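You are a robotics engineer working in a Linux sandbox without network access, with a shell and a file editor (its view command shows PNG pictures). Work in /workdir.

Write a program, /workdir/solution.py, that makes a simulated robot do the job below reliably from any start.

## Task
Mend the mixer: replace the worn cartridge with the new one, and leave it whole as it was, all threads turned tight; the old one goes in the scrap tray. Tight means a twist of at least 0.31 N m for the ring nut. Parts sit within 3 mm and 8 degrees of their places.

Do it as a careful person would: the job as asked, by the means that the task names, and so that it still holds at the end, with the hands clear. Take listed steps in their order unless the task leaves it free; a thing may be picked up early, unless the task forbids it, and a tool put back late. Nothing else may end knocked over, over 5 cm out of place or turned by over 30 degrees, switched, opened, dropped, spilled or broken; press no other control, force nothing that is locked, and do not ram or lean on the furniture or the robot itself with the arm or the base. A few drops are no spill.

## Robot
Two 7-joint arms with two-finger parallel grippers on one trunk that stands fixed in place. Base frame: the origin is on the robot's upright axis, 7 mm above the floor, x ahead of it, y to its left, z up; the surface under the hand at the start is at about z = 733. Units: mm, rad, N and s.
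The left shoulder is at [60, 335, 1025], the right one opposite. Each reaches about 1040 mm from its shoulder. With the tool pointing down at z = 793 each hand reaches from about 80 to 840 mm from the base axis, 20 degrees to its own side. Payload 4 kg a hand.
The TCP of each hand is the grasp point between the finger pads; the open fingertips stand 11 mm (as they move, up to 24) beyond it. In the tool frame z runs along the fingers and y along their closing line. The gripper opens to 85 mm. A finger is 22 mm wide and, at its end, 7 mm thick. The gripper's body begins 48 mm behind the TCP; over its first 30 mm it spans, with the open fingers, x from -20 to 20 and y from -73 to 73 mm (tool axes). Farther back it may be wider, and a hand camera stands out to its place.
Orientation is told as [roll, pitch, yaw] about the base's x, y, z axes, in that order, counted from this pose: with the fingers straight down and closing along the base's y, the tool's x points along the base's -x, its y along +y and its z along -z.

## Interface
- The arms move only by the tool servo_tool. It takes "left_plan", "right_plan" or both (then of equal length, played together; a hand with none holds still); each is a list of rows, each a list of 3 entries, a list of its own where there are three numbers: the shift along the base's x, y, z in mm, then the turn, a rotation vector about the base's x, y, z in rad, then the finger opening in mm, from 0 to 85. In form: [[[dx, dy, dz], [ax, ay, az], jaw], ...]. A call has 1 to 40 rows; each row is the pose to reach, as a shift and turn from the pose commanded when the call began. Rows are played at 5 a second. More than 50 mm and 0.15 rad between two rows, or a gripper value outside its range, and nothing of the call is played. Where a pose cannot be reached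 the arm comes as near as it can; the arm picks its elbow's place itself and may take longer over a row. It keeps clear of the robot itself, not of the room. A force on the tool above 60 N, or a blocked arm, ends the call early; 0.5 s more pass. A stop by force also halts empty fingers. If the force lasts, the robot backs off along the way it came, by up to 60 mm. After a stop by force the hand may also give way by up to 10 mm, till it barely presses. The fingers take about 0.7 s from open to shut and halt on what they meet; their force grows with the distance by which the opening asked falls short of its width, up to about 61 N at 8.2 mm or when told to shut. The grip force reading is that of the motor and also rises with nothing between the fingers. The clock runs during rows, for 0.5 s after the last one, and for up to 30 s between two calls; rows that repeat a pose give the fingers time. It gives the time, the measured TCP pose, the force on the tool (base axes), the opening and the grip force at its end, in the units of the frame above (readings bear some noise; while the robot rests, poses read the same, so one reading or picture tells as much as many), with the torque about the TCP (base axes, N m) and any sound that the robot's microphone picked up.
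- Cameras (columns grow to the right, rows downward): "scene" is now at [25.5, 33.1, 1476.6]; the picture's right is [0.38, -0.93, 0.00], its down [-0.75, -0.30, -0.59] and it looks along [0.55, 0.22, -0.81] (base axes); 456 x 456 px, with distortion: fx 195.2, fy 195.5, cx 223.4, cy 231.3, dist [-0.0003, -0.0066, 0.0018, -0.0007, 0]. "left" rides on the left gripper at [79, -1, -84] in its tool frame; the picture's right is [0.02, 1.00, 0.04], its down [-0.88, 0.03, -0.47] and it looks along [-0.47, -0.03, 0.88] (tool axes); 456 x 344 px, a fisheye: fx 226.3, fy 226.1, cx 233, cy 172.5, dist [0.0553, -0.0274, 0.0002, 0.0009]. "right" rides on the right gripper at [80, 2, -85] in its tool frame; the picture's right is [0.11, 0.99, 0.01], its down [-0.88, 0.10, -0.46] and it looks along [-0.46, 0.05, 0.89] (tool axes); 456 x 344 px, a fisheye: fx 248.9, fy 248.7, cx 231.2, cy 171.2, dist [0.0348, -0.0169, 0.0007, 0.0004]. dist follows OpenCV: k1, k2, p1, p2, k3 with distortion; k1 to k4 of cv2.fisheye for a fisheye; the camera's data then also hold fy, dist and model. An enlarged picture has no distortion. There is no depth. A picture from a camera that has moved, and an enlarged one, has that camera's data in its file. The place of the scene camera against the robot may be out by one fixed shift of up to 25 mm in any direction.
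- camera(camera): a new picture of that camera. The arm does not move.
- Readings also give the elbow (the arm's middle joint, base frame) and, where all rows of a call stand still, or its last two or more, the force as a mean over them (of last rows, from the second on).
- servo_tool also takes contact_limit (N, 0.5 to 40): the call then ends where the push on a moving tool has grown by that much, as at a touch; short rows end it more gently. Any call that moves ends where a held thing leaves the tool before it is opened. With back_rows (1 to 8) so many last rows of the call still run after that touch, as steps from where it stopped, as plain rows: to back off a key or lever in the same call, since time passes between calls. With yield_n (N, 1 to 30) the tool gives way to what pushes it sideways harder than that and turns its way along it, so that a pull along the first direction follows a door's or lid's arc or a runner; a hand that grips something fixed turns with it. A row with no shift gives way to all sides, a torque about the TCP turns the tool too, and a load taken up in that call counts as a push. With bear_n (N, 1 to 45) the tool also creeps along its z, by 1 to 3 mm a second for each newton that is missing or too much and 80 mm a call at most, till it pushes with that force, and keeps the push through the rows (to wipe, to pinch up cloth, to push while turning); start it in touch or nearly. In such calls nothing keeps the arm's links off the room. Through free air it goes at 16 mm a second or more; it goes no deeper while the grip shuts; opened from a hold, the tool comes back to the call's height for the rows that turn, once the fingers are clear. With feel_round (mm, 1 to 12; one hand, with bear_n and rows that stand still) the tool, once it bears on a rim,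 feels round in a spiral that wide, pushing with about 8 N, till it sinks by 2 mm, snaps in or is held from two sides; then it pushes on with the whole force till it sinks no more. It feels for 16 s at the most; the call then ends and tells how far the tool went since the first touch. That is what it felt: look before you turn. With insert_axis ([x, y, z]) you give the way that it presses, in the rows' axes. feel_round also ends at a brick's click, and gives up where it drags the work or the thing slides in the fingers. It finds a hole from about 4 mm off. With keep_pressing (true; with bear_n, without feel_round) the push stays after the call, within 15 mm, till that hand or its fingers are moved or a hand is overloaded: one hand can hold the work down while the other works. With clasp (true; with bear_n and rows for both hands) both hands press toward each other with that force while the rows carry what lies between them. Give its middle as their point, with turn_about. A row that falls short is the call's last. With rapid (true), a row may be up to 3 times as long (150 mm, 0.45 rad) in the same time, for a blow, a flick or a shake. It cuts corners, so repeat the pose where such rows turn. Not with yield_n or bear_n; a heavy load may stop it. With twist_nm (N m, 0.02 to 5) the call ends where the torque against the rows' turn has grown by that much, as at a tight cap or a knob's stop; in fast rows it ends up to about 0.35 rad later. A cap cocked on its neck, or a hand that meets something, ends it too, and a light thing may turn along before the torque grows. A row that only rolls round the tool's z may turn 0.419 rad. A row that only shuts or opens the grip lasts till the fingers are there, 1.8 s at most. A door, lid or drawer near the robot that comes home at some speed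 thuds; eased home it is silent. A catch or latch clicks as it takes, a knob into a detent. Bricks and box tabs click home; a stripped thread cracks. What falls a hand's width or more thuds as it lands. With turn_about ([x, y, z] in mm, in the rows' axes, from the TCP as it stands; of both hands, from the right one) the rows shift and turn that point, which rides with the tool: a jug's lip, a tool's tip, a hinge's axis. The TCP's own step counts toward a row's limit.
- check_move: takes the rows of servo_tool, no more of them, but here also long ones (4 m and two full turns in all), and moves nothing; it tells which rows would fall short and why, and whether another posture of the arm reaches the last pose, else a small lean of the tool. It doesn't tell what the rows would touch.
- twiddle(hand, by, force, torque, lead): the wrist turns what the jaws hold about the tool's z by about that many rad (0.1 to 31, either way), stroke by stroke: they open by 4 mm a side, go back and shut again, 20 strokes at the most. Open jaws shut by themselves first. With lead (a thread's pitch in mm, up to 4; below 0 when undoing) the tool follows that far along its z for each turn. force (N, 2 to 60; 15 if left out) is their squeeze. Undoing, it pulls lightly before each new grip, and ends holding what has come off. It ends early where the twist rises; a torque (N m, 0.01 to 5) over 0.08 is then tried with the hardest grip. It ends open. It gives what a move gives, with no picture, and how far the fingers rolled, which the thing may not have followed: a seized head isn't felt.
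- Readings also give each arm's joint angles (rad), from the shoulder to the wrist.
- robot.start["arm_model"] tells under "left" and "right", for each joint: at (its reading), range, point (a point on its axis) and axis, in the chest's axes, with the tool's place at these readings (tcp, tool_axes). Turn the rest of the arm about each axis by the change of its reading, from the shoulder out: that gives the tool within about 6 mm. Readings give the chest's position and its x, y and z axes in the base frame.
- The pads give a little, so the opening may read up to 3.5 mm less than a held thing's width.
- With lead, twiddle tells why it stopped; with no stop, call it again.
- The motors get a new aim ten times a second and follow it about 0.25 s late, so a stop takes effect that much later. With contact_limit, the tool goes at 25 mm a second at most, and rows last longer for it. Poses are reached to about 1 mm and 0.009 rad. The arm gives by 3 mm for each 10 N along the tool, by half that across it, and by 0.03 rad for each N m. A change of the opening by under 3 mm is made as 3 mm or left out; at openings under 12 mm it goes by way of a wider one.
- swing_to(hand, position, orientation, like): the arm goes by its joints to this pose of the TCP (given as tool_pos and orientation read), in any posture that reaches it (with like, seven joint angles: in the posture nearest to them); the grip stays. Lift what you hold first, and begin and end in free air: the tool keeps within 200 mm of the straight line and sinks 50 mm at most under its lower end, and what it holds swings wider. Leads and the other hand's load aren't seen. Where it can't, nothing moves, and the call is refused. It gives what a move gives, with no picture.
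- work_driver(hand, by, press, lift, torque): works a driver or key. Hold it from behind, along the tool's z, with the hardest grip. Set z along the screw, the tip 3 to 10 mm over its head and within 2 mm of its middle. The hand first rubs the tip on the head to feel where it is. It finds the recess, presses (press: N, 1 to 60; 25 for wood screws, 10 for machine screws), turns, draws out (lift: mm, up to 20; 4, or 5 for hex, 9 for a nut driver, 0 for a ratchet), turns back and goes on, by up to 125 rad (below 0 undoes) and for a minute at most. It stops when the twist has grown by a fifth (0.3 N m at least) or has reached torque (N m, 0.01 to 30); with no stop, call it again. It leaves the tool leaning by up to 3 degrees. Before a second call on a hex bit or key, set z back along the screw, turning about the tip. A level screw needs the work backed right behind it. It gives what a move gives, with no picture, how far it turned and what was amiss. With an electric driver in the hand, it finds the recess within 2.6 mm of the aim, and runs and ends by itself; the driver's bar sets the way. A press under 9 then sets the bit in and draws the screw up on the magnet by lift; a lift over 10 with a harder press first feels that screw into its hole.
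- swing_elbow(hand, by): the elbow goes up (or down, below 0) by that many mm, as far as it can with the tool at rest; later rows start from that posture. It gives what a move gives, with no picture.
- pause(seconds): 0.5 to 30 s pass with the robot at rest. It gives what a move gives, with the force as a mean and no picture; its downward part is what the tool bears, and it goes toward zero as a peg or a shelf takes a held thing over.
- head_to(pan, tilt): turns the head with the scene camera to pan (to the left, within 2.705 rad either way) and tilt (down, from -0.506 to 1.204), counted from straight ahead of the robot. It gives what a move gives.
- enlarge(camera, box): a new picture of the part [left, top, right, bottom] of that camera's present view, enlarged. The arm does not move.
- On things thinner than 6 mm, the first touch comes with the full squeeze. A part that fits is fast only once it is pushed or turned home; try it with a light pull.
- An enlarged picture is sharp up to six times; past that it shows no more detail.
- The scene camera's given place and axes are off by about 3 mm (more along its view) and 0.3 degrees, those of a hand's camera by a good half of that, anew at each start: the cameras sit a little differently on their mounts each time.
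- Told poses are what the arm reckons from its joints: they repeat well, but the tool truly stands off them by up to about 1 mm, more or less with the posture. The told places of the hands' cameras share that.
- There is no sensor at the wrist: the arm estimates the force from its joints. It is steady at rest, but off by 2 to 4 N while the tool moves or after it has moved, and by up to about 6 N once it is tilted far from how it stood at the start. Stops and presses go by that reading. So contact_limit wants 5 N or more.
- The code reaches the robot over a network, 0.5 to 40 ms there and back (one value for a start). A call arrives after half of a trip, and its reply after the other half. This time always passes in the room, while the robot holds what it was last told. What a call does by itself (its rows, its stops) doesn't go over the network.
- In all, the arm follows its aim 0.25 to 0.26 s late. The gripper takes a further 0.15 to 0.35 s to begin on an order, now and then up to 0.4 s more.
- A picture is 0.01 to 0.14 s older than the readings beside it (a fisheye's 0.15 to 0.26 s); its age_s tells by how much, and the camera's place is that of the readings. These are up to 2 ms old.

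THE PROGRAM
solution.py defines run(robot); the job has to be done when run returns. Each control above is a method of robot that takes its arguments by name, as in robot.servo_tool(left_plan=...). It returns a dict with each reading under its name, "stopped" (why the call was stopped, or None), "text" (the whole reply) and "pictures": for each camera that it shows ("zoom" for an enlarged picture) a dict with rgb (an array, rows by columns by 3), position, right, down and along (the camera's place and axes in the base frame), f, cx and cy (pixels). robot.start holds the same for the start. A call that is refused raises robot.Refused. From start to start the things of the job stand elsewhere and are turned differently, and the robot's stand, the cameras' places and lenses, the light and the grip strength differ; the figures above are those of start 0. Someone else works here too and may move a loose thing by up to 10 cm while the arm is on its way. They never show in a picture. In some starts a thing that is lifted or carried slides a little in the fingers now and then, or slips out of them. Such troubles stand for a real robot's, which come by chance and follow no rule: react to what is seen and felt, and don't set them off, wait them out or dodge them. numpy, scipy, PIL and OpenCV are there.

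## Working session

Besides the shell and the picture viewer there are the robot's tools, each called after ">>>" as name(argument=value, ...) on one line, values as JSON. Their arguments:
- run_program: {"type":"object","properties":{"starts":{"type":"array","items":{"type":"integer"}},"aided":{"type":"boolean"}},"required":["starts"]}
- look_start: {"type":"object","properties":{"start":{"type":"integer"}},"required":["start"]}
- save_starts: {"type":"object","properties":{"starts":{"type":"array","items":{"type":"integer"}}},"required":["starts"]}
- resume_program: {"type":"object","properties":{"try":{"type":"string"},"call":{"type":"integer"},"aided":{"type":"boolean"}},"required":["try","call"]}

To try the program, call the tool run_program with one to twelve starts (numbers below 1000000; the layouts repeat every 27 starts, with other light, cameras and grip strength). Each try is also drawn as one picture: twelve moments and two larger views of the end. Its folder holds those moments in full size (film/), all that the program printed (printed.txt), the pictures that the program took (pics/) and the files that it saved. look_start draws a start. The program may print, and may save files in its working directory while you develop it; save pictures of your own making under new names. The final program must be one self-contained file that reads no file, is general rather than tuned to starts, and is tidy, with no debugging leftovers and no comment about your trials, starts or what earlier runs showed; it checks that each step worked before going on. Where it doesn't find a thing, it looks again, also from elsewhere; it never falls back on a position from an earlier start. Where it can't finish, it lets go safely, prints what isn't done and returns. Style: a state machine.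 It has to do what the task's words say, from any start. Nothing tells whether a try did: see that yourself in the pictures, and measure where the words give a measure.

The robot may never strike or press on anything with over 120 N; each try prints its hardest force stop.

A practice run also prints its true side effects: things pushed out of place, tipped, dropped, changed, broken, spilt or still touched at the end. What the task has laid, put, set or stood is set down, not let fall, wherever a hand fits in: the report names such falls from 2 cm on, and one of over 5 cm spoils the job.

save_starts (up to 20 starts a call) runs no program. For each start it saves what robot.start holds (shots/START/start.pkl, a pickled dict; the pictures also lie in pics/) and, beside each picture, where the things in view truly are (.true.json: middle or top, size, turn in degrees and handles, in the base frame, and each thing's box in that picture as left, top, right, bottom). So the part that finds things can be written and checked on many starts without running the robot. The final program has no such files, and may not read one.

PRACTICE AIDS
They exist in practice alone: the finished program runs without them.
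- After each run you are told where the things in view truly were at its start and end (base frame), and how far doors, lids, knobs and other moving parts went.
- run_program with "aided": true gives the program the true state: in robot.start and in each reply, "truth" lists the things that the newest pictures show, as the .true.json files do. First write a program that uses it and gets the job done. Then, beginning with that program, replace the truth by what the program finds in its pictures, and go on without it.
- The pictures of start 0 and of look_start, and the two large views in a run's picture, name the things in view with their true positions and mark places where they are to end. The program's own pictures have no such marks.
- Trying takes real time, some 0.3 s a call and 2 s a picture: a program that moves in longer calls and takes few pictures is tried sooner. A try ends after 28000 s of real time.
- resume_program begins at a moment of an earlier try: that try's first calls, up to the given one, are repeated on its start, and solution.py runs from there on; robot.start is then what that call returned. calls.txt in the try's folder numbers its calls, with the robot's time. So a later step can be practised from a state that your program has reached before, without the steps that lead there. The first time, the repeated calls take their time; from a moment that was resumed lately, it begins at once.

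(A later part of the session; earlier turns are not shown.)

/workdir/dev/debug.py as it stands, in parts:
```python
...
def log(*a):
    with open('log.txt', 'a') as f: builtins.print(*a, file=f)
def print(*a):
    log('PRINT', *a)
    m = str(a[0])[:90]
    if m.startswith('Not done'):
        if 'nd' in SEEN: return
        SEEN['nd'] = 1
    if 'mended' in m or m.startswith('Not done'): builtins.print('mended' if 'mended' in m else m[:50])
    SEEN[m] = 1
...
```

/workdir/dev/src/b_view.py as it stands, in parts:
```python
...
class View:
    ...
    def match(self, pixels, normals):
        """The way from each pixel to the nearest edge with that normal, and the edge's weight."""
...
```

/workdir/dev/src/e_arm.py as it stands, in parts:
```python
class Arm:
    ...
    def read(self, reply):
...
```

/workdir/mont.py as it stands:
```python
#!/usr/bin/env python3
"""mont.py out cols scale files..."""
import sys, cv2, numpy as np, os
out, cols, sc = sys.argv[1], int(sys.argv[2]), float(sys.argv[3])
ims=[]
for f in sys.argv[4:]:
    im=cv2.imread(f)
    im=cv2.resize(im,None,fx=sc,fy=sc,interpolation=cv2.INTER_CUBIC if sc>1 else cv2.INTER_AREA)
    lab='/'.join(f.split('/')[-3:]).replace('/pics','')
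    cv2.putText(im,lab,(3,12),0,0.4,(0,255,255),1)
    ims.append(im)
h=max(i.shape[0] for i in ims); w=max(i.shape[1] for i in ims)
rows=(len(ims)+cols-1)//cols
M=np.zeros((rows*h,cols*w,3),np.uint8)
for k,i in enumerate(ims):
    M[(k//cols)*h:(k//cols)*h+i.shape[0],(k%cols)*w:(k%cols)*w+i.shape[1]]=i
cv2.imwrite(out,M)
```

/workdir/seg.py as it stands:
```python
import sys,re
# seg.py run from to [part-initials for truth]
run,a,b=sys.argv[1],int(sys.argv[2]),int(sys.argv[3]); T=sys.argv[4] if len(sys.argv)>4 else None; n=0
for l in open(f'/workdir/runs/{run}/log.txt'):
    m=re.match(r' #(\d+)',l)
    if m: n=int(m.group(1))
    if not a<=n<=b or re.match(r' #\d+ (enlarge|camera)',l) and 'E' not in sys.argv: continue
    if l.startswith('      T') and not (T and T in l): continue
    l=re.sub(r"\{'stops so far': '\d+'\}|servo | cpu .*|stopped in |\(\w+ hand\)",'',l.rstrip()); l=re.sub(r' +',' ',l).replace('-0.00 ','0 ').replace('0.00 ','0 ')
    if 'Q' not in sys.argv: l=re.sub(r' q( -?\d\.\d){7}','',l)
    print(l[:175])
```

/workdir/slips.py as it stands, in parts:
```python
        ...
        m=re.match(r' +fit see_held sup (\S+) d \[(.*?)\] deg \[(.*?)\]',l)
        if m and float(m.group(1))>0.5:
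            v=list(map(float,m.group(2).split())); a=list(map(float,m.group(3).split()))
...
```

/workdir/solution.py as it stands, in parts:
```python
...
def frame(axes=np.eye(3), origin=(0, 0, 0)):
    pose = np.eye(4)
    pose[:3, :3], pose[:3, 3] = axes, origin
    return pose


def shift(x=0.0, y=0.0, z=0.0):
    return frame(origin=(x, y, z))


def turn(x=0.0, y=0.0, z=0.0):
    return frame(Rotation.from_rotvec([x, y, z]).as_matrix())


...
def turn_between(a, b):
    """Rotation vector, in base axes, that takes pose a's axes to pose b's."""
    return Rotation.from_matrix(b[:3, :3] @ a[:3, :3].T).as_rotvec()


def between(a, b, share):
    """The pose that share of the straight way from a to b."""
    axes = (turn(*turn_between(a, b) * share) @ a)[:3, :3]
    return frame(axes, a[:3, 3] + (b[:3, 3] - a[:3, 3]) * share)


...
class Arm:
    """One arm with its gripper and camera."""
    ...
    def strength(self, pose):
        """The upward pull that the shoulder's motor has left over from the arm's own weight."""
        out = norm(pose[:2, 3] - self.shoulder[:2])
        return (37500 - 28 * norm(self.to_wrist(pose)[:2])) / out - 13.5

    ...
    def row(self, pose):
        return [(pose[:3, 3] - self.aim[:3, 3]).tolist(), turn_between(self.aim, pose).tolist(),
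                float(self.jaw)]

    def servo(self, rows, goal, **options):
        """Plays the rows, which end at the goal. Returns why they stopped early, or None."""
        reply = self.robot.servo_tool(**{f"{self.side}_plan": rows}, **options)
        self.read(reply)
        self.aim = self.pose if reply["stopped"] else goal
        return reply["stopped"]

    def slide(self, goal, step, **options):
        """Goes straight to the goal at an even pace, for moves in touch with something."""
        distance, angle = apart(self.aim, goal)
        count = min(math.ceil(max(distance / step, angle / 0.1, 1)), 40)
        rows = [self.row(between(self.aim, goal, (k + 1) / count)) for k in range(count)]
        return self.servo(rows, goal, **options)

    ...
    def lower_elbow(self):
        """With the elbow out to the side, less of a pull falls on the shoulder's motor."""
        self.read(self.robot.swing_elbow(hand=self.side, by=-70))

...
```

>>> run_program(starts=[30,33,39,60,81,82,83,85,86,89,90,92], aided=true)

```text
start 30: the program ran to its end; ended at 1193 s after 522 calls; force stops 0; side effects: none; picture: runs/028_start30/film.png
truly, at the start (base frame, mm): new cartridge middle [571.0, -33.0, 778.0], turned 13.0 degrees; mixer lever middle [701.0, 96.0, 874.0], turned -96.0 degrees; dome cover middle [698.0, 66.0, 847.0], turned -96.0 degrees; scrap tray top [581.0, -167.0, 747.0], turned -170.0 degrees; scrap tray middle [581.0, -167.0, 756.0], turned -170.0 degrees
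truly, at the end (base frame, mm): new cartridge middle [602.0, 51.0, 760.0], turned -136.0 degrees; stop ring middle [541.0, 39.0, 748.0], turned -96.0 degrees; mixer lever middle [583.0, 149.0, 758.0], turned -97.0 degrees; ring nut middle [480.0, 99.0, 750.0], turned -52.0 degrees; dome cover middle [600.0, 280.0, 754.0], turned -96.0 degrees; worn cartridge middle [581.0, -168.0, 782.0], turned -97.0 degrees; scrap tray top [581.0, -167.0, 747.0], turned -170.0 degrees
Not done: putting the new cartridge on the mixer (

start 33: the program ran to its end; ended at 594 s after 368 calls; force stops 0; side effects: none; picture: runs/028_start33/film.png
truly, at the start (base frame, mm): new cartridge middle [728.0, -106.0, 770.0], turned -142.0 degrees; mixer lever middle [628.0, -72.0, 870.0], turned -84.0 degrees; dome cover middle [632.0, -103.0, 842.0], turned -84.0 degrees; scrap tray top [692.0, -292.0, 738.0], turned -44.0 degrees
truly, at the end (base frame, mm): new cartridge middle [632.0, -104.0, 843.0], turned -84.0 degrees; mixer lever middle [628.0, -72.0, 870.0], turned -84.0 degrees; dome cover middle [632.0, -103.0, 842.0], turned -84.0 degrees; worn cartridge middle [692.0, -294.0, 774.0], turned -70.0 degrees; scrap tray top [692.0, -292.0, 738.0], turned -44.0 degrees
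mended

start 39: the program ran to its end; ended at 671 s after 404 calls; force stops 0; side effects: none; picture: runs/028_start39/film.png
truly, at the start (base frame, mm): new cartridge middle [659.0, 69.0, 768.0], turned -136.0 degrees; mixer lever middle [694.0, 225.0, 864.0], turned -88.0 degrees; dome cover middle [695.0, 195.0, 837.0], turned -88.0 degrees; scrap tray top [708.0, -160.0, 737.0], turned -53.0 degrees
truly, at the end (base frame, mm): new cartridge middle [695.0, 194.0, 838.0], turned -88.0 degrees; mixer lever middle [694.0, 225.0, 864.0], turned -88.0 degrees; dome cover middle [695.0, 195.0, 837.0], turned -87.0 degrees; worn cartridge middle [708.0, -161.0, 772.0], turned -58.0 degrees; scrap tray top [708.0, -160.0, 737.0], turned -53.0 degrees
mended

start 60: the program ran to its end; ended at 736 s after 429 calls; force stops 0; side effects: none; picture: runs/028_start60/film.png
truly, at the start (base frame, mm): new cartridge middle [728.0, -106.0, 770.0], turned -142.0 degrees; mixer lever middle [628.0, -72.0, 870.0], turned -84.0 degrees; dome cover middle [632.0, -103.0, 842.0], turned -84.0 degrees; scrap tray top [692.0, -292.0, 738.0], turned -44.0 degrees
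truly, at the end (base frame, mm): new cartridge middle [632.0, -105.0, 843.0], turned -84.0 degrees; mixer lever middle [629.0, -72.0, 870.0], turned -84.0 degrees; dome cover middle [632.0, -103.0, 842.0], turned -83.0 degrees; worn cartridge middle [693.0, -293.0, 774.0], turned -69.0 degrees; scrap tray top [692.0, -292.0, 738.0], turned -44.0 degrees
mended

start 81: the program ran to its end; ended at 550 s after 355 calls; force stops 0; side effects: none; picture: runs/028_start81/film.png
truly, at the start (base frame, mm): new cartridge middle [726.0, 388.0, 769.0], turned -31.0 degrees; mixer lever middle [646.0, 460.0, 868.0], turned -84.0 degrees; dome cover middle [649.0, 429.0, 840.0], turned -84.0 degrees; scrap tray top [511.0, 220.0, 737.0], turned -85.0 degrees; scrap tray middle [511.0, 220.0, 746.0], turned -85.0 degrees
truly, at the end (base frame, mm): new cartridge middle [649.0, 427.0, 841.0], turned -85.0 degrees; stop ring middle [649.0, 428.0, 857.0], turned -84.0 degrees; mixer lever middle [646.0, 460.0, 869.0], turned -85.0 degrees; ring nut middle [649.0, 429.0, 838.0], turned -173.0 degrees; dome cover middle [649.0, 429.0, 840.0], turned -84.0 degrees; worn cartridge middle [512.0, 219.0, 773.0], turned -84.0 degrees; scrap tray top [511.0, 220.0, 737.0], turned -85.0 degrees
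mended

start 82: the program ran to its end; ended at 1497 s after 713 calls; force stops 0; side effects: none; picture: runs/028_start82/film.png
truly, at the start (base frame, mm): new cartridge middle [731.0, 19.0, 783.0], turned -36.0 degrees; mixer lever middle [691.0, 154.0, 880.0], turned -87.0 degrees; dome cover middle [692.0, 124.0, 852.0], turned -87.0 degrees; scrap tray top [699.0, -256.0, 752.0], turned -137.0 degrees
truly, at the end (base frame, mm): new cartridge middle [693.0, 122.0, 853.0], turned -87.0 degrees; stop ring middle [693.0, 124.0, 868.0], turned -87.0 degrees; mixer lever middle [691.0, 154.0, 880.0], turned -87.0 degrees; dome cover middle [692.0, 124.0, 852.0], turned -87.0 degrees; worn cartridge middle [700.0, -255.0, 787.0], turned -120.0 degrees; scrap tray top [699.0, -256.0, 752.0], turned -137.0 degrees
mended

start 83: the program ran to its end; ended at 599 s after 377 calls; force stops 0; side effects: none; picture: runs/028_start83/film.png
truly, at the start (base frame, mm): new cartridge middle [595.0, 191.0, 784.0], turned -109.0 degrees; mixer lever middle [695.0, 291.0, 884.0], turned -91.0 degrees; dome cover middle [694.0, 260.0, 856.0], turned -91.0 degrees; scrap tray top [695.0, -48.0, 752.0], turned -85.0 degrees; scrap tray middle [695.0, -48.0, 762.0], turned -85.0 degrees
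truly, at the end (base frame, mm): new cartridge middle [694.0, 258.0, 857.0], turned -91.0 degrees; stop ring middle [694.0, 259.0, 872.0], turned -91.0 degrees; mixer lever middle [695.0, 291.0, 884.0], turned -91.0 degrees; dome cover middle [694.0, 260.0, 856.0], turned -91.0 degrees; worn cartridge middle [695.0, -49.0, 788.0], turned -152.0 degrees; scrap tray top [695.0, -48.0, 752.0], turned -85.0 degrees
mended

start 85: the program ran to its end; ended at 614 s after 376 calls; force stops 0; side effects: none; picture: runs/028_start85/film.png
truly, at the start (base frame, mm): new cartridge middle [698.0, 134.0, 779.0], turned 69.0 degrees; mixer lever middle [600.0, 260.0, 874.0], turned -91.0 degrees; dome cover middle [600.0, 230.0, 847.0], turned -91.0 degrees; scrap tray top [642.0, 12.0, 748.0], turned -172.0 degrees; scrap tray middle [642.0, 12.0, 759.0], turned -172.0 degrees
truly, at the end (base frame, mm): new cartridge middle [600.0, 229.0, 848.0], turned -91.0 degrees; stop ring middle [600.0, 230.0, 863.0], turned -91.0 degrees; mixer lever middle [601.0, 260.0, 874.0], turned -91.0 degrees; ring nut middle [600.0, 230.0, 845.0], turned -128.0 degrees; dome cover middle [600.0, 230.0, 847.0], turned -90.0 degrees; worn cartridge middle [643.0, 11.0, 783.0], turned -121.0 degrees; scrap tray top [642.0, 12.0, 748.0], turned -172.0 degrees
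mended

start 86: the program ran to its end; ended at 692 s after 421 calls; force stops 0; side effects: none; picture: runs/028_start86/film.png
truly, at the start (base frame, mm): new cartridge middle [501.0, 117.0, 770.0], turned -125.0 degrees; mixer lever middle [638.0, 78.0, 867.0], turned -95.0 degrees; dome cover middle [635.0, 48.0, 839.0], turned -95.0 degrees; scrap tray top [511.0, -147.0, 739.0], turned 48.0 degrees; scrap tray middle [511.0, -147.0, 749.0], turned 48.0 degrees
truly, at the end (base frame, mm): new cartridge middle [635.0, 47.0, 840.0], turned -94.0 degrees; stop ring middle [636.0, 48.0, 855.0], turned -95.0 degrees; mixer lever middle [638.0, 79.0, 867.0], turned -94.0 degrees; ring nut middle [635.0, 48.0, 837.0], turned -91.0 degrees; dome cover middle [635.0, 48.0, 839.0], turned -95.0 degrees; worn cartridge middle [512.0, -150.0, 774.0], turned -110.0 degrees; scrap tray top [511.0, -147.0, 739.0], turned 48.0 degrees
mended

start 89: the program ran to its end; ended at 496 s after 303 calls; force stops 0; side effects: none; picture: runs/028_start89/film.png
truly, at the start (base frame, mm): new cartridge middle [511.0, 18.0, 772.0], turned -30.0 degrees; mixer lever middle [726.0, 202.0, 869.0], turned -97.0 degrees; dome cover middle [723.0, 171.0, 841.0], turned -97.0 degrees; scrap tray top [766.0, -161.0, 740.0], turned -125.0 degrees
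truly, at the end (base frame, mm): new cartridge middle [511.0, 18.0, 772.0], turned -30.0 degrees; stop ring middle [599.0, 80.0, 741.0], turned -97.0 degrees; mixer lever middle [604.0, 210.0, 752.0], turned -97.0 degrees; ring nut middle [520.0, 139.0, 743.0], turned 107.0 degrees; dome cover middle [620.0, 340.0, 747.0], turned -97.0 degrees; worn cartridge middle [620.0, -102.0, 772.0], turned -98.0 degrees; scrap tray top [767.0, -161.0, 740.0], turned -125.0 degrees
Not done: putting the worn cartridge in the scrap

start 90: the program ran to its end; ended at 684 s after 425 calls; force stops 0; side effects: none; picture: runs/028_start90/film.png
truly, at the start (base frame, mm): new cartridge middle [475.0, 128.0, 776.0], turned -49.0 degrees; mixer lever middle [627.0, 143.0, 874.0], turned -92.0 degrees; dome cover middle [626.0, 112.0, 846.0], turned -92.0 degrees; scrap tray top [529.0, -93.0, 744.0], turned -111.0 degrees; scrap tray middle [529.0, -93.0, 754.0], turned -111.0 degrees
truly, at the end (base frame, mm): new cartridge middle [627.0, 111.0, 848.0], turned -92.0 degrees; stop ring middle [626.0, 112.0, 863.0], turned -92.0 degrees; mixer lever middle [628.0, 143.0, 874.0], turned -92.0 degrees; dome cover middle [626.0, 112.0, 846.0], turned -93.0 degrees; worn cartridge middle [522.0, -87.0, 760.0], turned -135.0 degrees; scrap tray top [529.0, -93.0, 744.0], turned -111.0 degrees
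mended

start 92: the program ran to its end; ended at 568 s after 348 calls; force stops 0; side effects: none; picture: runs/028_start92/film.png
truly, at the start (base frame, mm): new cartridge middle [624.0, 5.0, 776.0], turned 127.0 degrees; mixer lever middle [636.0, 112.0, 874.0], turned -94.0 degrees; dome cover middle [633.0, 82.0, 846.0], turned -94.0 degrees; scrap tray top [481.0, -77.0, 745.0], turned 80.0 degrees; scrap tray middle [481.0, -77.0, 755.0], turned 80.0 degrees
truly, at the end (base frame, mm): new cartridge middle [633.0, 81.0, 848.0], turned -95.0 degrees; stop ring middle [634.0, 82.0, 863.0], turned -95.0 degrees; mixer lever middle [636.0, 113.0, 874.0], turned -95.0 degrees; ring nut middle [633.0, 82.0, 844.0], turned -109.0 degrees; dome cover middle [633.0, 82.0, 846.0], turned -94.0 degrees; worn cartridge middle [481.0, -79.0, 780.0], turned -94.0 degrees; scrap tray top [481.0, -77.0, 745.0], turned 80.0 degrees
mended
```

```bash
cd /workdir && python story.py 028 | cut -c1-900; sed -i "s/        m=re.match(r' +fit see_held sup.*/        m=re.match(r' +slid() \\\\[(.*?)\\\\] \\\\[(.*?)\\\\]',l)/; s/if m and float(m.group(1))>0.5:/if m:/" slips.py; python slips.py 028; python mont.py tmp/a.png 4 1 runs/028*/chart.png
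```

```text
028_start30 [TAKE_OFF: ~ is not seen on mixer@142] [LIFT: ~ is not seen in fingers@158] [FIT: stopped in row 14 (left hand): held thing left tool; @194] insp@209(604,56,760, 90) [PICK_UP: fingers miss ~@218] insp@238(603,55,760, 90) " insp@269(603,55,760, 90) " insp@301(603,55,760, 90) " insp@334(603,55,760, 90) " insp@366(603,54,760, 90) " insp@397(603,53,760, 90) " insp@429(602,52,760, 90) " insp@462(602,52,760, 90) " insp@494(602,51,760, 90) "
028_start33 Tz0.72
028_start39 [LIFT: ~ is not seen in fingers@153] Tz0.61
028_start60 [PICK_UP: ~ is not seen where it should be@192] insp@215(728,-106,770, 0) Tz0.62
028_start81 Tz0.64
028_start82 [LIFT: ~ does not come up@146] [SCRAP: stopped in row 3 (left hand): arm was blocked; comm@174] [SCRAP: stopped in row 5 (left hand): arm was blocked; comm@178] [PARK: stopped in row 5 (left hand): arm was blocked; comma@182] [SCRAP: stopped in row 7 (left hand): held thing left tool;@186] insp@228(695,125,874, 7) [INSPECT: ~ is not seen from close by@228] insp@264(695,125,874, 7) [LIFT: ~ is not seen in fingers@286] [FIT: stopped in row 5 (left hand): held thing left tool; c@322] insp@333(677,-7,763, 91) HAND@357 Tz0.70 [FIT: stopped in row 7 (left hand): held thing left tool; c@583] insp@594(573,239,763, 180) HAND@615 [FIT: stopped in row 10 (left hand): held thing left tool; @657] insp@674(655,-49,763, 0)
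028_start83 [LIFT: ~ does not come up@148] Tz0.57
028_start85 Tz0.77
028_start86 [PICK_UP: ~ is not seen where it should be@204] insp@220(607,165,741, 0) [FIT: stopped in row 6 (left hand): held thing left tool; c@241] insp@251(598,141,741, 0) Tz0.80
028_start89 [LIFT: ~ does not come up@151] [SCRAP: stopped in row 3 (left hand): arm was blocked; comm@179] [SCRAP: stopped in row 5 (left hand): arm was blocked; comm@183] [PARK: stopped in row 5 (left hand): arm was blocked; comma@187] [SCRAP: something is in way of ~@191] " [SCRAP: scrap tray is not seen where it was@242] " " [PARK: stopped in row 8 (right hand): held thing left tool;@260] [SCRAP: scrap tray is not seen where it was@287]
028_start90 [SCRAP: scrap tray is not seen where it was@145] " " " " " [PARK: stopped in row 7 (left hand): held thing left tool; @197] insp@206(314,-61,756, 90) Tz0.62
028_start92 Tz0.60
028_start30  ll sr dc rn wc nc!OUT(8s)
028_start33  ll sr dc rn wc nc rn~(5,0d) dc sr ll
028_start39  ll sr dc rn wc wc nc rn dc sr~(3,-1d) ll
028_start60  ll sr dc rn wc nc rn dc sr ll
028_start81  ll sr dc rn wc nc rn dc sr~(3,-1d) ll
028_start82  ll sr dc rn wc wc~(0,-5d)!OUT(29s) wc nc!OUT(6s) nc nc!OUT(2s)~(-22,2d)~(-24,1d) nc rn dc sr ll!OUT(4s) ll ll!OUT(7s) ll
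028_start83  ll sr dc rn wc wc nc rn dc sr ll
028_start85  ll sr dc rn wc nc rn dc sr ll
028_start86  ll sr dc rn~(-4,0d)~(-4,1d) wc nc rn~(-4,-0d)!OUT(4s) rn~(-6,-1d)~(-7,-0d) dc sr ll
028_start89  ll sr dc rn~(-3,1d) wc wc~(-0,-4d)~(-4,-22d) wc!OUT(24s)~(-25,1d) wc
028_start90  ll sr dc rn wc wc!OUT(19s) wc nc rn dc sr ll
028_start92  ll sr dc rn wc nc rn dc sr ll
{'lever': (2, 25), 'stop ring': (0, 22), 'dome cover': (0, 22), 'ring nut': (1, 23), 'worn cartridge': (3, 21), 'new cartridge': (3, 14)}
```

View /workdir/tmp/a.png

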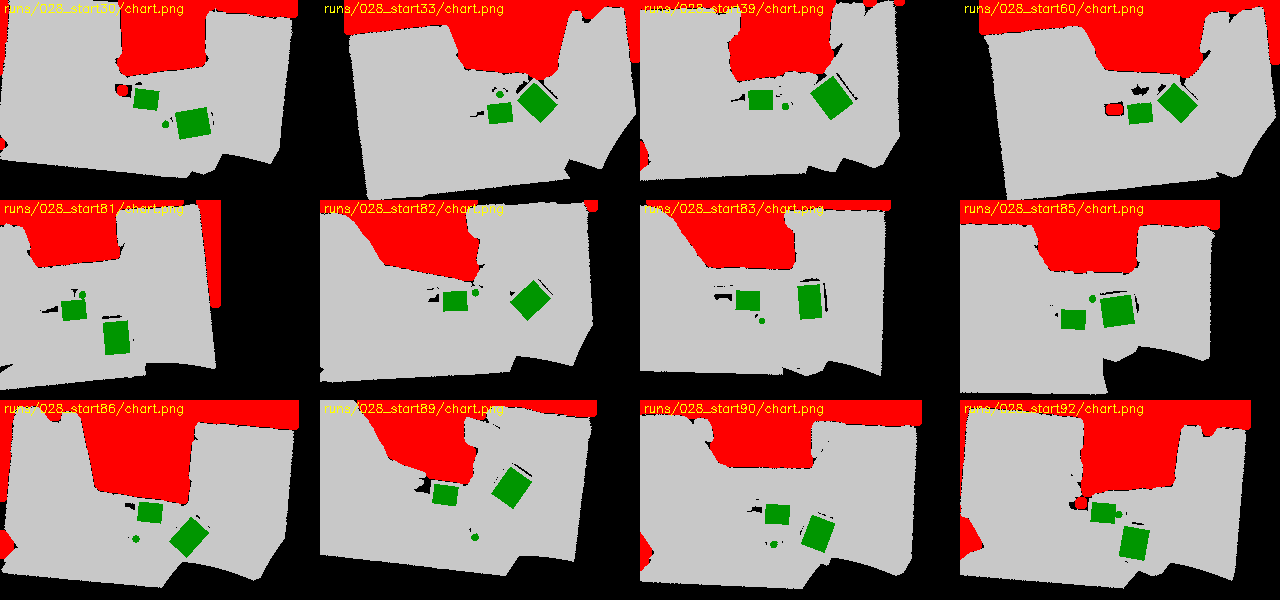

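```bash
cd /workdir && python seg.py 028_start89 146 192 "worn" Q | cut -c1-170 | sed 's/\[0.0 0.0 0.0|0 0 0.00|/[/; s/\.0,/,/g' | grep -v "fit see_mixer"
```

```text
 #146 l t251.5 6x[0.0 0.0 99.3|0 0 0.00|39] -> 520.4 139.1 914.9 | -0.002 0.010 -2.030 F 0.0 0.0 -0.8 Tz -0.22 gap 39.4 q -0.1 0.7 -0.9 1.5 0.6 1.2 -2.0
 #147 l t255.4 17x[197.4 34.9 0.1|0.11 -0.30 -1.48|39] -> 718.2 173.7 915.2 | 0.000 0.300 2.765 F -0.3 0.4 1.3 Tz -0.16 gap 39.4 q -0.2 1.0 -1.1 1.1 1.0 1.2 -0.4
 likelier see_mounted 0.57 0.58
 #149 l t257.4 3x[-0.5 0.6 -5.0|0 0 0.01|39] -> 717.6 174.6 909.8 | 0.000 0.300 2.773 F 0.0 -0.2 0.1 Tz -0.08 gap 39.4 q -0.2 1.0 -1.1 1.2 1.0 1.2 -0.4
 #150 l t259.8 9x[-0.0 -0.1 -40.1|0 0 0.00|39] {'contact_limit': 10} -> 717.1 174.9 869.1 | 0.000 0.301 2.780 F 2.2 1.8 -0.7 Tz -0.2 gap 39.4 q -0.2 1.1 -1.1 1.2 1.1 1.1 
 #151 l t261.3 2x[0] -> 716.8 174.2 870.5 | 0.000 0.301 2.780 F -0.4 1.5 0.8 Tz -0.5 gap 22.2 q -0.2 1.1 -1.1 1.2 1.0 1.1 -0.5
== lift worn cartridge call 151 t 261.3
 #152 l t263.9 8x[0.0 0.0 46.0|0 0 0.00|0] -> 717.0 174.8 872.5 | 0.019 0.269 2.789 F 2.6 -0.6 -3.0 Tz -0.26 gap 22.2 q -0.2 1.1 -1.1 1.2 1.0 1.1 -0.4 STOP row 8 : the ar
 T worn cartridge [722, 171, 844.0] -97.0 1 [808, 880.0]
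 #153 swing l t265.5 -> 716.9 174.8 872.4 | 0.018 0.267 2.791 F 4.2 -0.7 -3.5 Tz -0.21 gap 22.2 q -0.3 1.3 -1.5 1.2 1.4 1.4 -0.5 
 T worn cartridge [722, 170, 844.0] -96.0 1 [808, 880.0]
 #154 l t268.1 8x[0.5 -0.4 43.4|0.01 -0.04 -0.01|0] -> 716.8 174.8 873.0 | 0.019 0.266 2.787 F 4.3 -1.6 -3.6 Tz -0.32 gap 22.2 q -0.3 1.3 -1.5 1.2 1.4 1.4 -0.5 STOP row 8
 T worn cartridge [722, 170, 845.0] -97.0 2 [809, 881.0]
 #155 swing l t269.5 -> 716.7 174.9 872.9 | 0.019 0.266 2.787 F 5.0 -2.7 -3.3 Tz -0.12 gap 22.2 q -0.3 1.5 -1.8 1.2 1.7 1.6 -0.5 
 #156 l t272.2 8x[0.7 -0.4 42.9|0.01 -0.04 -0.00|0] -> 716.6 175.1 873.5 | 0.017 0.263 2.791 F 3.4 -1.1 -4.4 Tz -0.16 gap 22.2 q -0.2 1.5 -1.8 1.2 1.7 1.6 -0.5 STOP row 8
 #157 swing l t273.6 -> 716.5 175.1 873.4 | 0.019 0.262 2.791 F 3.5 -1.1 -4.3 Tz -0.15 gap 22.2 q -0.2 1.6 -2.2 1.2 2.0 1.8 -0.5 
 T worn cartridge [722, 171, 845.0] -97.0 2 [809, 881.0]
PRINT Setback in LIFT: the worn cartridge does not come up
== recover worn cartridge call 157 t 273.6
 #158 l t275.3 2x[39] -> 716.5 175.1 873.4 | 0.019 0.262 2.791 F 0.7 -1.2 -1.6 Tz -0.09 gap 39.4 q -0.2 1.6 -2.2 1.2 2.0 1.8 -0.5 
 #159 l t276.9 5x[0.0 0.0 46.0|0 0 0.00|39] -> 716.2 175.3 920.4 | 0.017 0.264 2.791 F -0.3 0.1 -0.2 Tz -0.06 gap 39.4 q -0.2 1.5 -2.0 1.1 1.8 1.8 -0.5 
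== find worn cartridge call 159 t 276.9
 #160 l t279.2 9x[0.0 0.0 193.1|0 0 0.00|85] -> 715.8 175.3 1113.4 | 0.019 0.262 2.791 F 0.6 2.0 0.4 Tz -0.27 gap 85.0 q -0.0 1.1 -1.8 0.5 1.6 1.9 -0.2 
 #161 swing l t284.7 -> 443.7 538.2 1083.2 | 0.002 -0.002 -0.939 F 1.7 1.6 -0.6 Tz -0.17 gap 85.0 q -0.5 0.3 -0.0 1.4 -0.0 1.5 -1.7 
 #163 l t289.6 22x[113.8 -176.9 0.0|0 0 -1.94|85] -> 558.2 361.4 1082.5 | -0.002 0.002 -2.885 F 0.1 0.8 0.5 Tz -0.17 gap 85.0 q -0.3 0.5 -0.4 1.1 0.2 1.5 -0.3 
 #164 l t294.6 22x[113.4 -176.9 0.4|0 0 -1.94|85] -> 671.2 184.4 1083.5 | 0.001 0.004 1.451 F 1.4 0.3 2.1 Tz -0.2 gap 85.0 q 0.2 1.0 -0.6 0.3 0.5 2.0 1.4 
 #165 l t296.7 8x[52.0 -12.3 -168.4|0 0 0.00|85] -> 723.5 171.5 915.0 | -0.002 0.000 1.461 F 0.0 0.5 0.5 Tz -0.21 gap 85.0 q 0.1 1.1 -0.6 0.5 0.6 1.6 1.3 
 likelier see_mounted 0.58 0.62
== choose worn cartridge call 166 t 296.7
== take_off worn cartridge call 166 t 296.7
 #168 l t302.4 19x[-16.2 6.1 0.0|-0.96 -0.58 1.18|39] -> 707.7 178.9 915.1 | 0.002 1.047 2.768 F 1.1 -0.3 1.9 Tz -0.05 gap 38.6 q -0.2 0.7 -0.5 2.0 0.1 -0.6 0.3 
 #169 l t303.5 3x[-0.3 -0.5 -4.9|0 0 -0.00|39] -> 707.1 177.8 910.4 | 0.002 1.047 2.767 F 1.8 -0.6 2.1 Tz -0.04 gap 38.6 q -0.2 0.8 -0.4 2.0 0.1 -0.6 0.3 
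 likelier see_mounted 0.63 0.64
 #171 l t305.4 3x[0.4 -0.3 -5.0|0 0 -0.00|39] -> 707.1 177.9 905.5 | 0.002 1.047 2.768 F 2.3 -0.4 2.3 Tz -0.07 gap 38.6 q -0.2 0.8 -0.4 2.0 0.1 -0.6 0.3 
 #172 l t307.8 9x[0.2 -0.2 -40.2|0 0 -0.00|39] {'contact_limit': 10} -> 707.8 176.9 865.2 | -0.007 1.054 2.759 F -1.0 0.3 1.9 Tz -0.14 gap 38.6 q -0.2 0.9 -0.4 2.0 0.1 -0
 #173 l t309.1 2x[0] -> 707.6 176.9 866.1 | -0.009 1.056 2.749 F 0.5 -1.7 3.9 Tz -0.4 gap 22.2 q -0.2 0.9 -0.4 2.0 0.1 -0.7 0.3 
 T worn cartridge [722, 170, 845.0] -97.0 2 [809, 881.0]
== lift worn cartridge call 173 t 309.1
 #174 l t311.7 8x[0.0 0.0 46.0|0 0 0.00|0] -> 708.1 177.6 868.0 | 0.030 0.995 2.789 F 3.7 -2.5 0.6 Tz -0.01 gap 22.2 q -0.2 0.8 -0.4 2.0 0.1 -0.6 0.3 STOP row 8 : the arm
 T worn cartridge [722, 170, 846.0] -96.0 2 [810, 882.0]
 #175 swing l t314.0 -> 708.0 177.5 868.0 | 0.021 0.997 2.784 F 3.7 -3.4 0.1 Tz 0.29 gap 22.2 q -0.5 1.0 -0.9 2.0 -0.4 -0.6 1.1 
 #176 l t316.8 8x[-0.6 -0.1 43.2|-0.01 -0.06 0.00|0] -> 708.0 177.9 869.8 | 0.047 0.994 2.810 F 3.9 -2.4 0.6 Tz 0.1 gap 22.2 q -0.5 1.0 -0.9 2.0 -0.4 -0.6 1.1 STOP row 8 
 T worn cartridge [722, 170, 847.0] -96.0 2 [811, 883.0]
 #177 swing l t318.4 -> 707.9 177.9 869.7 | 0.043 0.995 2.806 F 4.1 -2.6 -0.3 Tz 0.03 gap 22.2 q -0.6 1.2 -1.2 2.0 -0.6 -0.8 1.4 
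 #178 l t320.3 7x[-0.5 -0.4 41.4|0 -0.06 -0.01|0] -> 707.8 178.5 870.9 | 0.057 0.997 2.822 F 19.8 -6.9 -42.7 Tz -0.05 gap 22.2 q -0.6 1.2 -1.2 2.0 -0.6 -0.8 1.4 
 T worn cartridge [722, 171, 848.0] -96.0 2 [812, 884.0]
 likelier see_held 0.44 0.40
 slid [ 1.5 -1.6 -0. ] [-2. -4. 0.]
== choose worn cartridge call 179 t 320.3
== scrap worn cartridge call 179 t 320.3
 T worn cartridge [722, 171, 848.0] -96.0 3 [812, 884.0]
 #181 l t322.6 3x[0.0 0.0 12.0|0 0 0.00|0] -> 708.2 178.0 874.1 | 0.070 0.986 2.836 F 3.5 -1.7 0.5 Tz -0.35 gap 22.2 q -0.6 1.2 -1.2 2.0 -0.6 -0.8 1.4 STOP row 3 : the ar
 T worn cartridge [722, 170, 851.0] -96.0 2 [815, 887.0]
PRINT Setback in SCRAP: row 3 : the arm was blocked; the commanded pose is now the measured one
== recover worn cartridge call 181 t 322.6
 #182 l t323.5 2x[0] -> 708.2 178.1 874.1 | 0.073 0.988 2.840 F 3.0 -1.7 0.5 Tz -0.1 gap 22.2 q -0.6 1.2 -1.2 2.0 -0.6 -0.8 1.4 
 #183 l t325.5 5x[0.0 0.0 46.0|0 0 0.00|0] -> 708.5 178.6 877.4 | 0.104 0.930 2.875 F 3.8 -1.0 -2.9 Tz -0.26 gap 22.2 q -0.6 1.1 -1.2 1.9 -0.7 -0.7 1.5 STOP row 5 : the a
 T worn cartridge [722, 171, 853.0] -96.0 3 [817, 889.0]
== choose worn cartridge call 183 t 325.5
== scrap worn cartridge call 183 t 325.5
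 #185 l t327.7 5x[0.0 0.0 48.0|0 0 0.00|0] -> 709.3 178.8 880.1 | 0.145 0.874 2.917 F 3.8 -2.8 -3.2 Tz -0.13 gap 22.2 q -0.5 1.1 -1.2 1.9 -0.9 -0.6 1.5 STOP row 5 : the a
 T worn cartridge [722, 171, 854.0] -95.0 3 [818, 890.0]
PRINT Setback in SCRAP: row 5 : the arm was blocked; the commanded pose is now the measured one
== recover worn cartridge call 185 t 327.7
 #186 l t328.6 2x[0] -> 709.3 178.8 880.1 | 0.145 0.874 2.917 F 4.0 -2.8 -3.2 Tz -0.08 gap 22.2 q -0.5 1.1 -1.2 1.9 -0.9 -0.6 1.5 
 #187 l t330.6 5x[0.0 0.0 46.0|0 0 0.00|0] -> 710.3 179.0 882.7 | 0.175 0.821 2.948 F 5.5 -1.7 -6.4 Tz -0.39 gap 22.2 q -0.5 1.1 -1.1 1.8 -1.1 -0.6 1.6 STOP row 5 : the a
 T worn cartridge [722, 171, 855.0] -95.0 3 [819, 892.0]
== park worn cartridge call 187 t 330.6
 #189 l t332.8 5x[0.0 0.0 48.0|0 0 0.00|0] -> 710.9 179.4 885.2 | 0.211 0.766 2.981 F 4.1 -1.8 -4.6 Tz -0.39 gap 21.8 q -0.5 1.0 -1.1 1.8 -1.2 -0.5 1.7 STOP row 5 : the a
 T worn cartridge [722, 171, 856.0] -95.0 3 [820, 893.0]
PRINT Setback in PARK: row 5 : the arm was blocked; the commanded pose is now the measured one
== recover worn cartridge call 189 t 332.8
 #190 l t333.7 2x[0] -> 710.9 179.4 885.2 | 0.211 0.766 2.981 F 4.1 -1.7 -4.7 Tz -0.47 gap 21.8 q -0.5 1.0 -1.1 1.8 -1.2 -0.5 1.7 
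 #191 l t336.0 5x[0.0 0.0 46.0|0 0 0.00|0] -> 708.9 180.7 929.3 | 0.217 0.763 2.983 F 1.4 -1.9 0.9 Tz -0.02 gap 16.4 q -0.5 0.9 -1.1 1.7 -1.5 -0.5 1.9 
 T worn cartridge [722, 168, 895.0] -100.0 14 [855, 935.0]
== choose worn cartridge call 191 t 336.0
== scrap worn cartridge call 191 t 336.0
 T worn cartridge [722, 169, 895.0] -99.0 14 [855, 935.0]
```

```bash
cd /workdir && cat > pulls.py <<'E'
import re,glob,sys,math
for d in sorted(sum((glob.glob(f'runs/{r}*') for r in sys.argv[1:]),[])):
    L=open(d+'/log.txt').read().split('\n'); st=None; out=''; n=0; prev=None; push=0
    for l in L:
        m=re.match(r'== (\w+) (.*) call (\d+)',l)
        if m:
            st=m.groups()[:2]
            if st==('lift','worn cartridge'):
                n+=1
                if n<3: p=prev[0]; out+=f' @{m.group(3)} r{math.hypot(p[0]-60,abs(p[1]-(330 if prev[3]=="l" else -330))):.0f} lean{prev[1][1]:.2f}:'; z0=p[2]
        m=re.match(r' #\d+ (\w+) (.) .*-> (.*) \| (.*) F (.*) Tz',l)
        if m:
            prev=[list(map(float,m.group(k).split())) for k in (3,4,5)]+[m.group(2)]
            if st==('lift','worn cartridge') and n<3 and m.group(1)=='servo': out+=f' {prev[0][2]-z0:.0f}'+('S' if 'STOP' in l else f'({prev[2][2]:.0f}N)' if prev[2][2]<-8 else '')
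            if st==('fit','new cartridge'): push=max(push,prev[2][2])
    if out: print(d[5:].replace('start',''),out)
E
python pulls.py 017 020 024 026 027 028 | awk '{k=split($1,a,"_"); print a[2]%27, $0}' | sort -n -s -k1,1 | cut -d' ' -f2- | sed 's/ @[0-9]*//g; s/lean-*0.0[01]//' | tr '\n' ';'
```

```text
020_0  r592 lean0.30: 46;026_27  r597 : 46;027_54  r597 : 47;028_81  r598 : 47;017_1  r665 : 47;020_1  r652 lean0.75: 46 r533 : 46;024_1  r662 lean0.15: 46 r558 : 46;026_28  r662 lean0.15: 46 r545 : 47;028_82  r661 lean0.15: 0S 1S 1S r648 lean0.90: 1S 2S 5(-51N);017_2  r637 : 46;020_2  r629 lean0.45: 46;024_2  r637 : 47 r666 lean0.00: 46;026_29  r638 : 46 r601 lean-0.00: 46;028_83  r638 : 2S 3S 4S r626 lean0.60: 47;020_3  r674 lean0.91: 46;024_3  r675 lean0.90: 47;026_30  r674 lean0.90: 46;027_57  r681 lean0.45: 46 r761 lean0.15: 46;028_30  r684 lean0.30: 46;017_4  r549 : 47;020_4  r549 : 46;024_4  r549 : 46;026_31  r549 : 46;027_58  r549 : 47 r601 lean0.00: 46;028_85  r549 : 46;017_5  r641 : 2S;020_5  r629 lean0.60: 46;026_32  r640 : 1S 2S 2S r627 lean0.75: 45;027_59  r640 : 0S 1S 1S r626 lean0.74: 46;028_86  r641 : 46;020_6  r611 lean0.30: 46;024_6  r616 : 46;026_33  r615 : 46;027_60  r615 : 46 r612 lean0.00: 46;028_33  r615 : 46;028_60  r615 : 46;017_7  r610 : 47;017_8  r682 : 7S;020_8  r666 lean0.90: 47 r481 lean0.15: 46;026_35  r677 lean0.30: 47 r602 lean-0.15: 46;027_62  r676 lean0.30: 47;028_89  r675 lean0.30: 2S 2S 3S r665 lean1.06: 2S 4S 5(-43N);028_90  r607 : 46 r503 lean0.00: 46;020_10  r617 lean0.45: 45;026_37  r625 : 46;017_11  r624 : 47;020_11  r615 lean0.45: 46;026_38  r624 : 46;027_65  r625 : 46 r564 lean-0.00: 46;028_92  r625 : 16(-22N);017_12  r649 : 46;020_12  r637 lean0.60: 46;026_39  r647 lean0.15: 46;027_66  r647 lean0.15: 46 r711 : 46;028_39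  r646 lean0.15: 47 r602 : 46;020_13  r595 lean0.30: 47;026_40  r599 : 45 r534 lean0.00: 46;027_67  r599 : 46 r525 lean0.75: 33;
```

```bash
cd /workdir && cat > dev/exp_head.py <<'E'
np.set_printoptions(precision=1, suppress=True, linewidth=200)
class A(Arm):
    def __init__(s, robot):
        s.robot, s.side, s.jaw, s.heard = robot, 'left', 0.0, ''
        s.idle_twists = deque([0]); s.read(robot.start); s.aim = s.pose; s.p0 = s.pose; s.outward=1; s.shoulder = np.array([60.0, 330.0, 1025.0])
    def read(s, r):
        Arm.read(s, r); s.r = r
    def show(s, tag=''):
        T = [(x['centre'][2], x['tilt']) for x in s.r.get('truth') or [] if x['name'] == 'worn cartridge' and 'centre' in x]
        f = lambda v, n=1: ' '.join(f'{x:.{n}f}' for x in v)
        print(tag, 'aim', f(s.aim[:3, 3] - s.p0[:3, 3], 0), '|', f(np.degrees(turn_between(s.p0, s.aim))), 'at', f(s.pose[:3, 3] - s.p0[:3, 3]), '|', f(np.degrees(turn_between(s.p0, s.pose))), 'F', f(s.force, 0), 'M', f(s.r['left_torque']), *T, (s.r['stopped'] or '')[30:60], s.r.get('heard', ''))
E
cat dev/src/[a-e]*.py dev/exp_head.py > solution.py; cat >> solution.py <<'E'
def run(robot):
    a = A(robot); a.show()
    for k in range(12):
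        goal = shift(z=5) @ a.aim
        st = a.servo([a.row(between(a.aim, goal, s)) for s in (0.5, 1, 1)], goal); a.show()
        if st: print(st); break
    a.slide(a.p0, 5); a.show('back')
    for k in range(26):
        x, y, z = a.force
        e = turn_between(a.pose, a.p0)
        goal = frame((turn(*e) @ a.aim)[:3, :3], a.aim[:3, 3] + [0.2 * x, 0.2 * y, 3])
        st = a.servo([a.row(between(a.aim, goal, s)) for s in (0.5, 1, 1)], goal); a.show()
        if st or a.pose[2, 3] - a.p0[2, 3] > 30: break
E
```

```text
(no output)
```

>>> resume_program(try="028_start89", call=151, aided=true)

```text
start 89: the program ran to its end; ended at 286 s after 20 calls; force stops 0; side effects: mixer worn is still touched; picture: runs/029_start89/film.png
truly, at the start (base frame, mm): new cartridge middle [511.0, 18.0, 772.0], turned -30.0 degrees; mixer lever middle [726.0, 202.0, 869.0], turned -97.0 degrees; dome cover middle [723.0, 171.0, 841.0], turned -97.0 degrees; scrap tray top [766.0, -161.0, 740.0], turned -125.0 degrees
truly, at the end (base frame, mm): new cartridge middle [511.0, 18.0, 772.0], turned -30.0 degrees; stop ring middle [599.0, 80.0, 741.0], turned -97.0 degrees; mixer lever middle [604.0, 210.0, 752.0], turned -97.0 degrees; ring nut middle [520.0, 139.0, 743.0], turned 107.0 degrees; dome cover middle [620.0, 340.0, 747.0], turned -97.0 degrees; worn cartridge middle [724.0, 170.0, 876.0], turned -97.0 degrees; scrap tray top [766.0, -161.0, 740.0], turned -125.0 degrees; tap leaflet middle [931.0, 228.0, 865.0], turned -110.0 degrees; scrap tray middle [766.0, -161.0, 750.0], turned -125.0 degrees
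 aim 0 0 0 | 0.0 0.0 0.0 at 0.0 0.0 0.0 | 0.0 0.0 0.0 F -0 2 1 M -0.3 -0.0 -0.5  
 aim 0 0 5 | 0.0 0.0 0.0 at 0.1 0.0 0.1 | 0.0 0.1 0.0 F -2 1 -8 M -0.3 -0.1 -0.2  
 aim 0 0 10 | 0.0 0.0 0.0 at 0.4 0.0 0.2 | -0.0 0.4 -0.1 F 1 1 -18 M -0.3 -0.0 -0.2  
 aim 0 0 15 | 0.0 0.0 0.0 at 0.2 0.2 1.3 | -0.0 0.6 0.1 F 2 2 -20 M -0.0 -0.1 -0.2  
 aim 0 0 20 | 0.0 0.0 0.0 at 0.3 0.2 3.2 | 0.0 0.7 0.2 F 5 2 -20 M -0.0 0.3 -0.3  
 aim 0 0 25 | 0.0 0.0 0.0 at 0.5 0.3 3.6 | -0.0 1.0 0.1 F 6 2 -21 M 0.0 0.2 -0.3  
 aim 0 0 30 | 0.0 0.0 0.0 at 0.2 0.3 4.8 | -0.1 1.3 0.2 F 6 -0 -23 M 0.2 -0.1 -0.2  
 aim 0 0 35 | 0.0 0.0 0.0 at 0.3 0.4 5.0 | -0.2 1.6 0.2 F 8 -0 -23 M 0.2 -0.1 -0.2  
 aim 0 0 5 | -0.2 1.9 0.3 at 0.5 0.4 5.3 | -0.2 1.9 0.3 F -1 1 -7 M 0.2 0.1 -0.4 the arm was blocked; the comma 
stopped in row 3 (left hand): the arm was blocked; the commanded pose is now the measured one
back aim 0 0 0 | 0.0 0.0 0.0 at -0.7 0.2 5.1 | -0.2 -0.2 0.2 F 0 4 3 M 0.0 0.4 -0.2  
 aim 0 1 3 | 0.2 0.2 -0.2 at -0.6 -0.2 5.1 | 0.1 -0.1 -0.0 F 1 -0 4 M -0.0 0.2 -0.1  
 aim 0 1 6 | 0.2 0.3 -0.2 at -0.6 -0.1 5.1 | 0.1 -0.1 -0.1 F 3 -2 1 M 0.0 0.1 -0.1  
 aim 1 0 9 | 0.1 0.4 -0.0 at -0.4 -0.1 5.2 | -0.0 0.3 -0.1 F 2 -1 -8 M 0.1 0.1 -0.2  
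 aim 1 0 12 | 0.1 0.1 0.1 at -0.2 0.0 5.2 | 0.1 0.5 -0.1 F -1 0 -13 M -0.0 0.4 -0.2  
 aim 1 0 15 | 0.0 -0.4 0.2 at -0.3 0.1 5.4 | -0.1 0.2 0.2 F -3 -0 -18 M 0.2 0.2 -0.3  
 aim 1 -0 18 | 0.1 -0.6 0.0 at -0.5 0.1 6.0 | 0.1 -0.0 0.3 F 2 0 -20 M 0.0 0.0 -0.2  
 aim 1 -0 21 | 0.0 -0.6 -0.2 at -0.3 0.1 9.0 | -0.1 0.1 -0.3 F -2 2 -21 M 0.0 0.1 -0.2  
 aim 1 0 24 | 0.1 -0.7 0.1 at -0.5 -0.5 13.0 | 0.2 0.0 0.1 F -0 1 -20 M -0.1 0.3 -0.2  
 aim 1 0 27 | -0.1 -0.8 0.1 at -0.2 0.4 25.4 | -0.6 -1.2 -0.0 F 4 -0 2 M -0.1 -0.1 -0.1  
 aim 1 0 30 | 0.5 0.4 0.1 at -0.1 0.1 25.7 | 0.1 -0.3 0.0 F 5 -2 -1 M 0.0 0.0 0.0  
 aim 2 -0 33 | 0.3 0.7 0.1 at 1.3 -0.2 33.5 | 0.2 0.5 -0.1 F 1 2 0 M -0.2 0.1 -0.2
```

```bash
cd /workdir && grep -m1 "== unscrew" runs/028_start89/log.txt; cat dev/src/[a-e]*.py dev/exp_head.py > solution.py; cat >> solution.py <<'E'
def run(robot):
    a = A(robot); print(a.strength(a.pose))
    for n in range(4):
        a.show(str(np.round(a.joints,1))); F=[]
        for k in range(8):
            x, y, z = a.force
            e = 0.7 * turn_between(a.pose, a.p0)
            goal = frame((turn(*e) @ a.aim)[:3, :3], a.aim[:3, 3] + [0.2 * x, 0.2 * y, 3])
            st = a.servo([a.row(between(a.aim, goal, s)) for s in (0.5, 1, 1)], goal); F.append(round(a.force[2]))
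            if st: break
        a.show(str(F))
        a.slide(a.p0, 8); a.lower_elbow()
E
```

```text
== unscrew ring nut call 96 t 145.8 cpu 30 size 0.9834 level 737.6
```

>>> resume_program(try="028_start89", call=96)

```text
start 89: the program ran to its end; ended at 195 s after 40 calls; force stops 0; side effects: mixer nut is still touched; picture: runs/030_start89/film.png
truly, at the start (base frame, mm): new cartridge middle [511.0, 18.0, 772.0], turned -30.0 degrees; mixer lever middle [726.0, 202.0, 869.0], turned -97.0 degrees; dome cover middle [723.0, 171.0, 841.0], turned -97.0 degrees; scrap tray top [766.0, -161.0, 740.0], turned -125.0 degrees
truly, at the end (base frame, mm): new cartridge middle [511.0, 18.0, 772.0], turned -30.0 degrees; stop ring middle [599.0, 80.0, 741.0], turned -97.0 degrees; mixer lever middle [604.0, 210.0, 752.0], turned -97.0 degrees; ring nut middle [723.0, 171.0, 839.0], turned -97.0 degrees; dome cover middle [620.0, 340.0, 747.0], turned -97.0 degrees; scrap tray top [766.0, -161.0, 740.0], turned -125.0 degrees; tap leaflet middle [931.0, 228.0, 865.0], turned -110.0 degrees; scrap tray middle [766.0, -161.0, 750.0], turned -125.0 degrees
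13.488050513185335
[ 0.2  1.1 -0.2  0.6  0.2  1.4  1.4] aim 0 0 0 | 0.0 0.0 0.0 at 0.0 0.0 0.0 | 0.0 0.0 0.0 F 2 1 1 M 0.0 0.8 -0.0  
[-1, -8, -12, -7, -11, -8, -10, -11] aim 3 -0 24 | 0.1 -1.3 -0.0 at 0.0 0.0 0.3 | 0.2 0.3 0.0 F 2 -1 -11 M -0.1 -0.2 -0.1  
[-0.   1.3 -1.2  0.6  1.1  1.6  1.1] aim 0 0 0 | 0.0 0.0 0.0 at -0.1 0.3 0.2 | 0.0 0.2 0.1 F 0 -1 0 M 0.1 -0.0 0.0  
[-6, -8, -10, -10, -12, -12, -11, -12] aim 3 0 24 | 0.2 -1.0 -0.0 at 0.0 0.3 0.4 | 0.0 0.3 0.1 F 3 0 -12 M 0.2 -0.2 0.1  
[-0.   1.4 -1.8  0.6  1.7  1.8  1.1] aim 0 0 0 | 0.0 0.0 0.0 at -0.2 0.3 0.2 | 0.1 0.2 0.1 F -3 0 1 M 0.3 0.2 -0.0  
[-4, -8, -8, -9, -10, -9, -9, -8] aim 3 0 24 | 0.1 -0.9 0.2 at -0.2 0.4 0.4 | -0.1 0.3 0.1 F 3 0 -8 M 0.3 0.0 -0.2  
[ 0.1  1.6 -2.4  0.6  2.3  2.   1.2] aim 0 0 0 | 0.0 0.0 0.0 at -0.4 0.3 0.2 | 0.1 0.2 -0.3 F -2 3 -0 M 0.2 0.1 -0.2  
[-3, -6, -7, -7, -6, -7, -8, -9] aim 2 1 24 | 0.0 -1.1 0.2 at -0.2 0.4 0.5 | 0.0 0.3 0.1 F 6 -0 -9 M 0.2 0.1 -0.1
```

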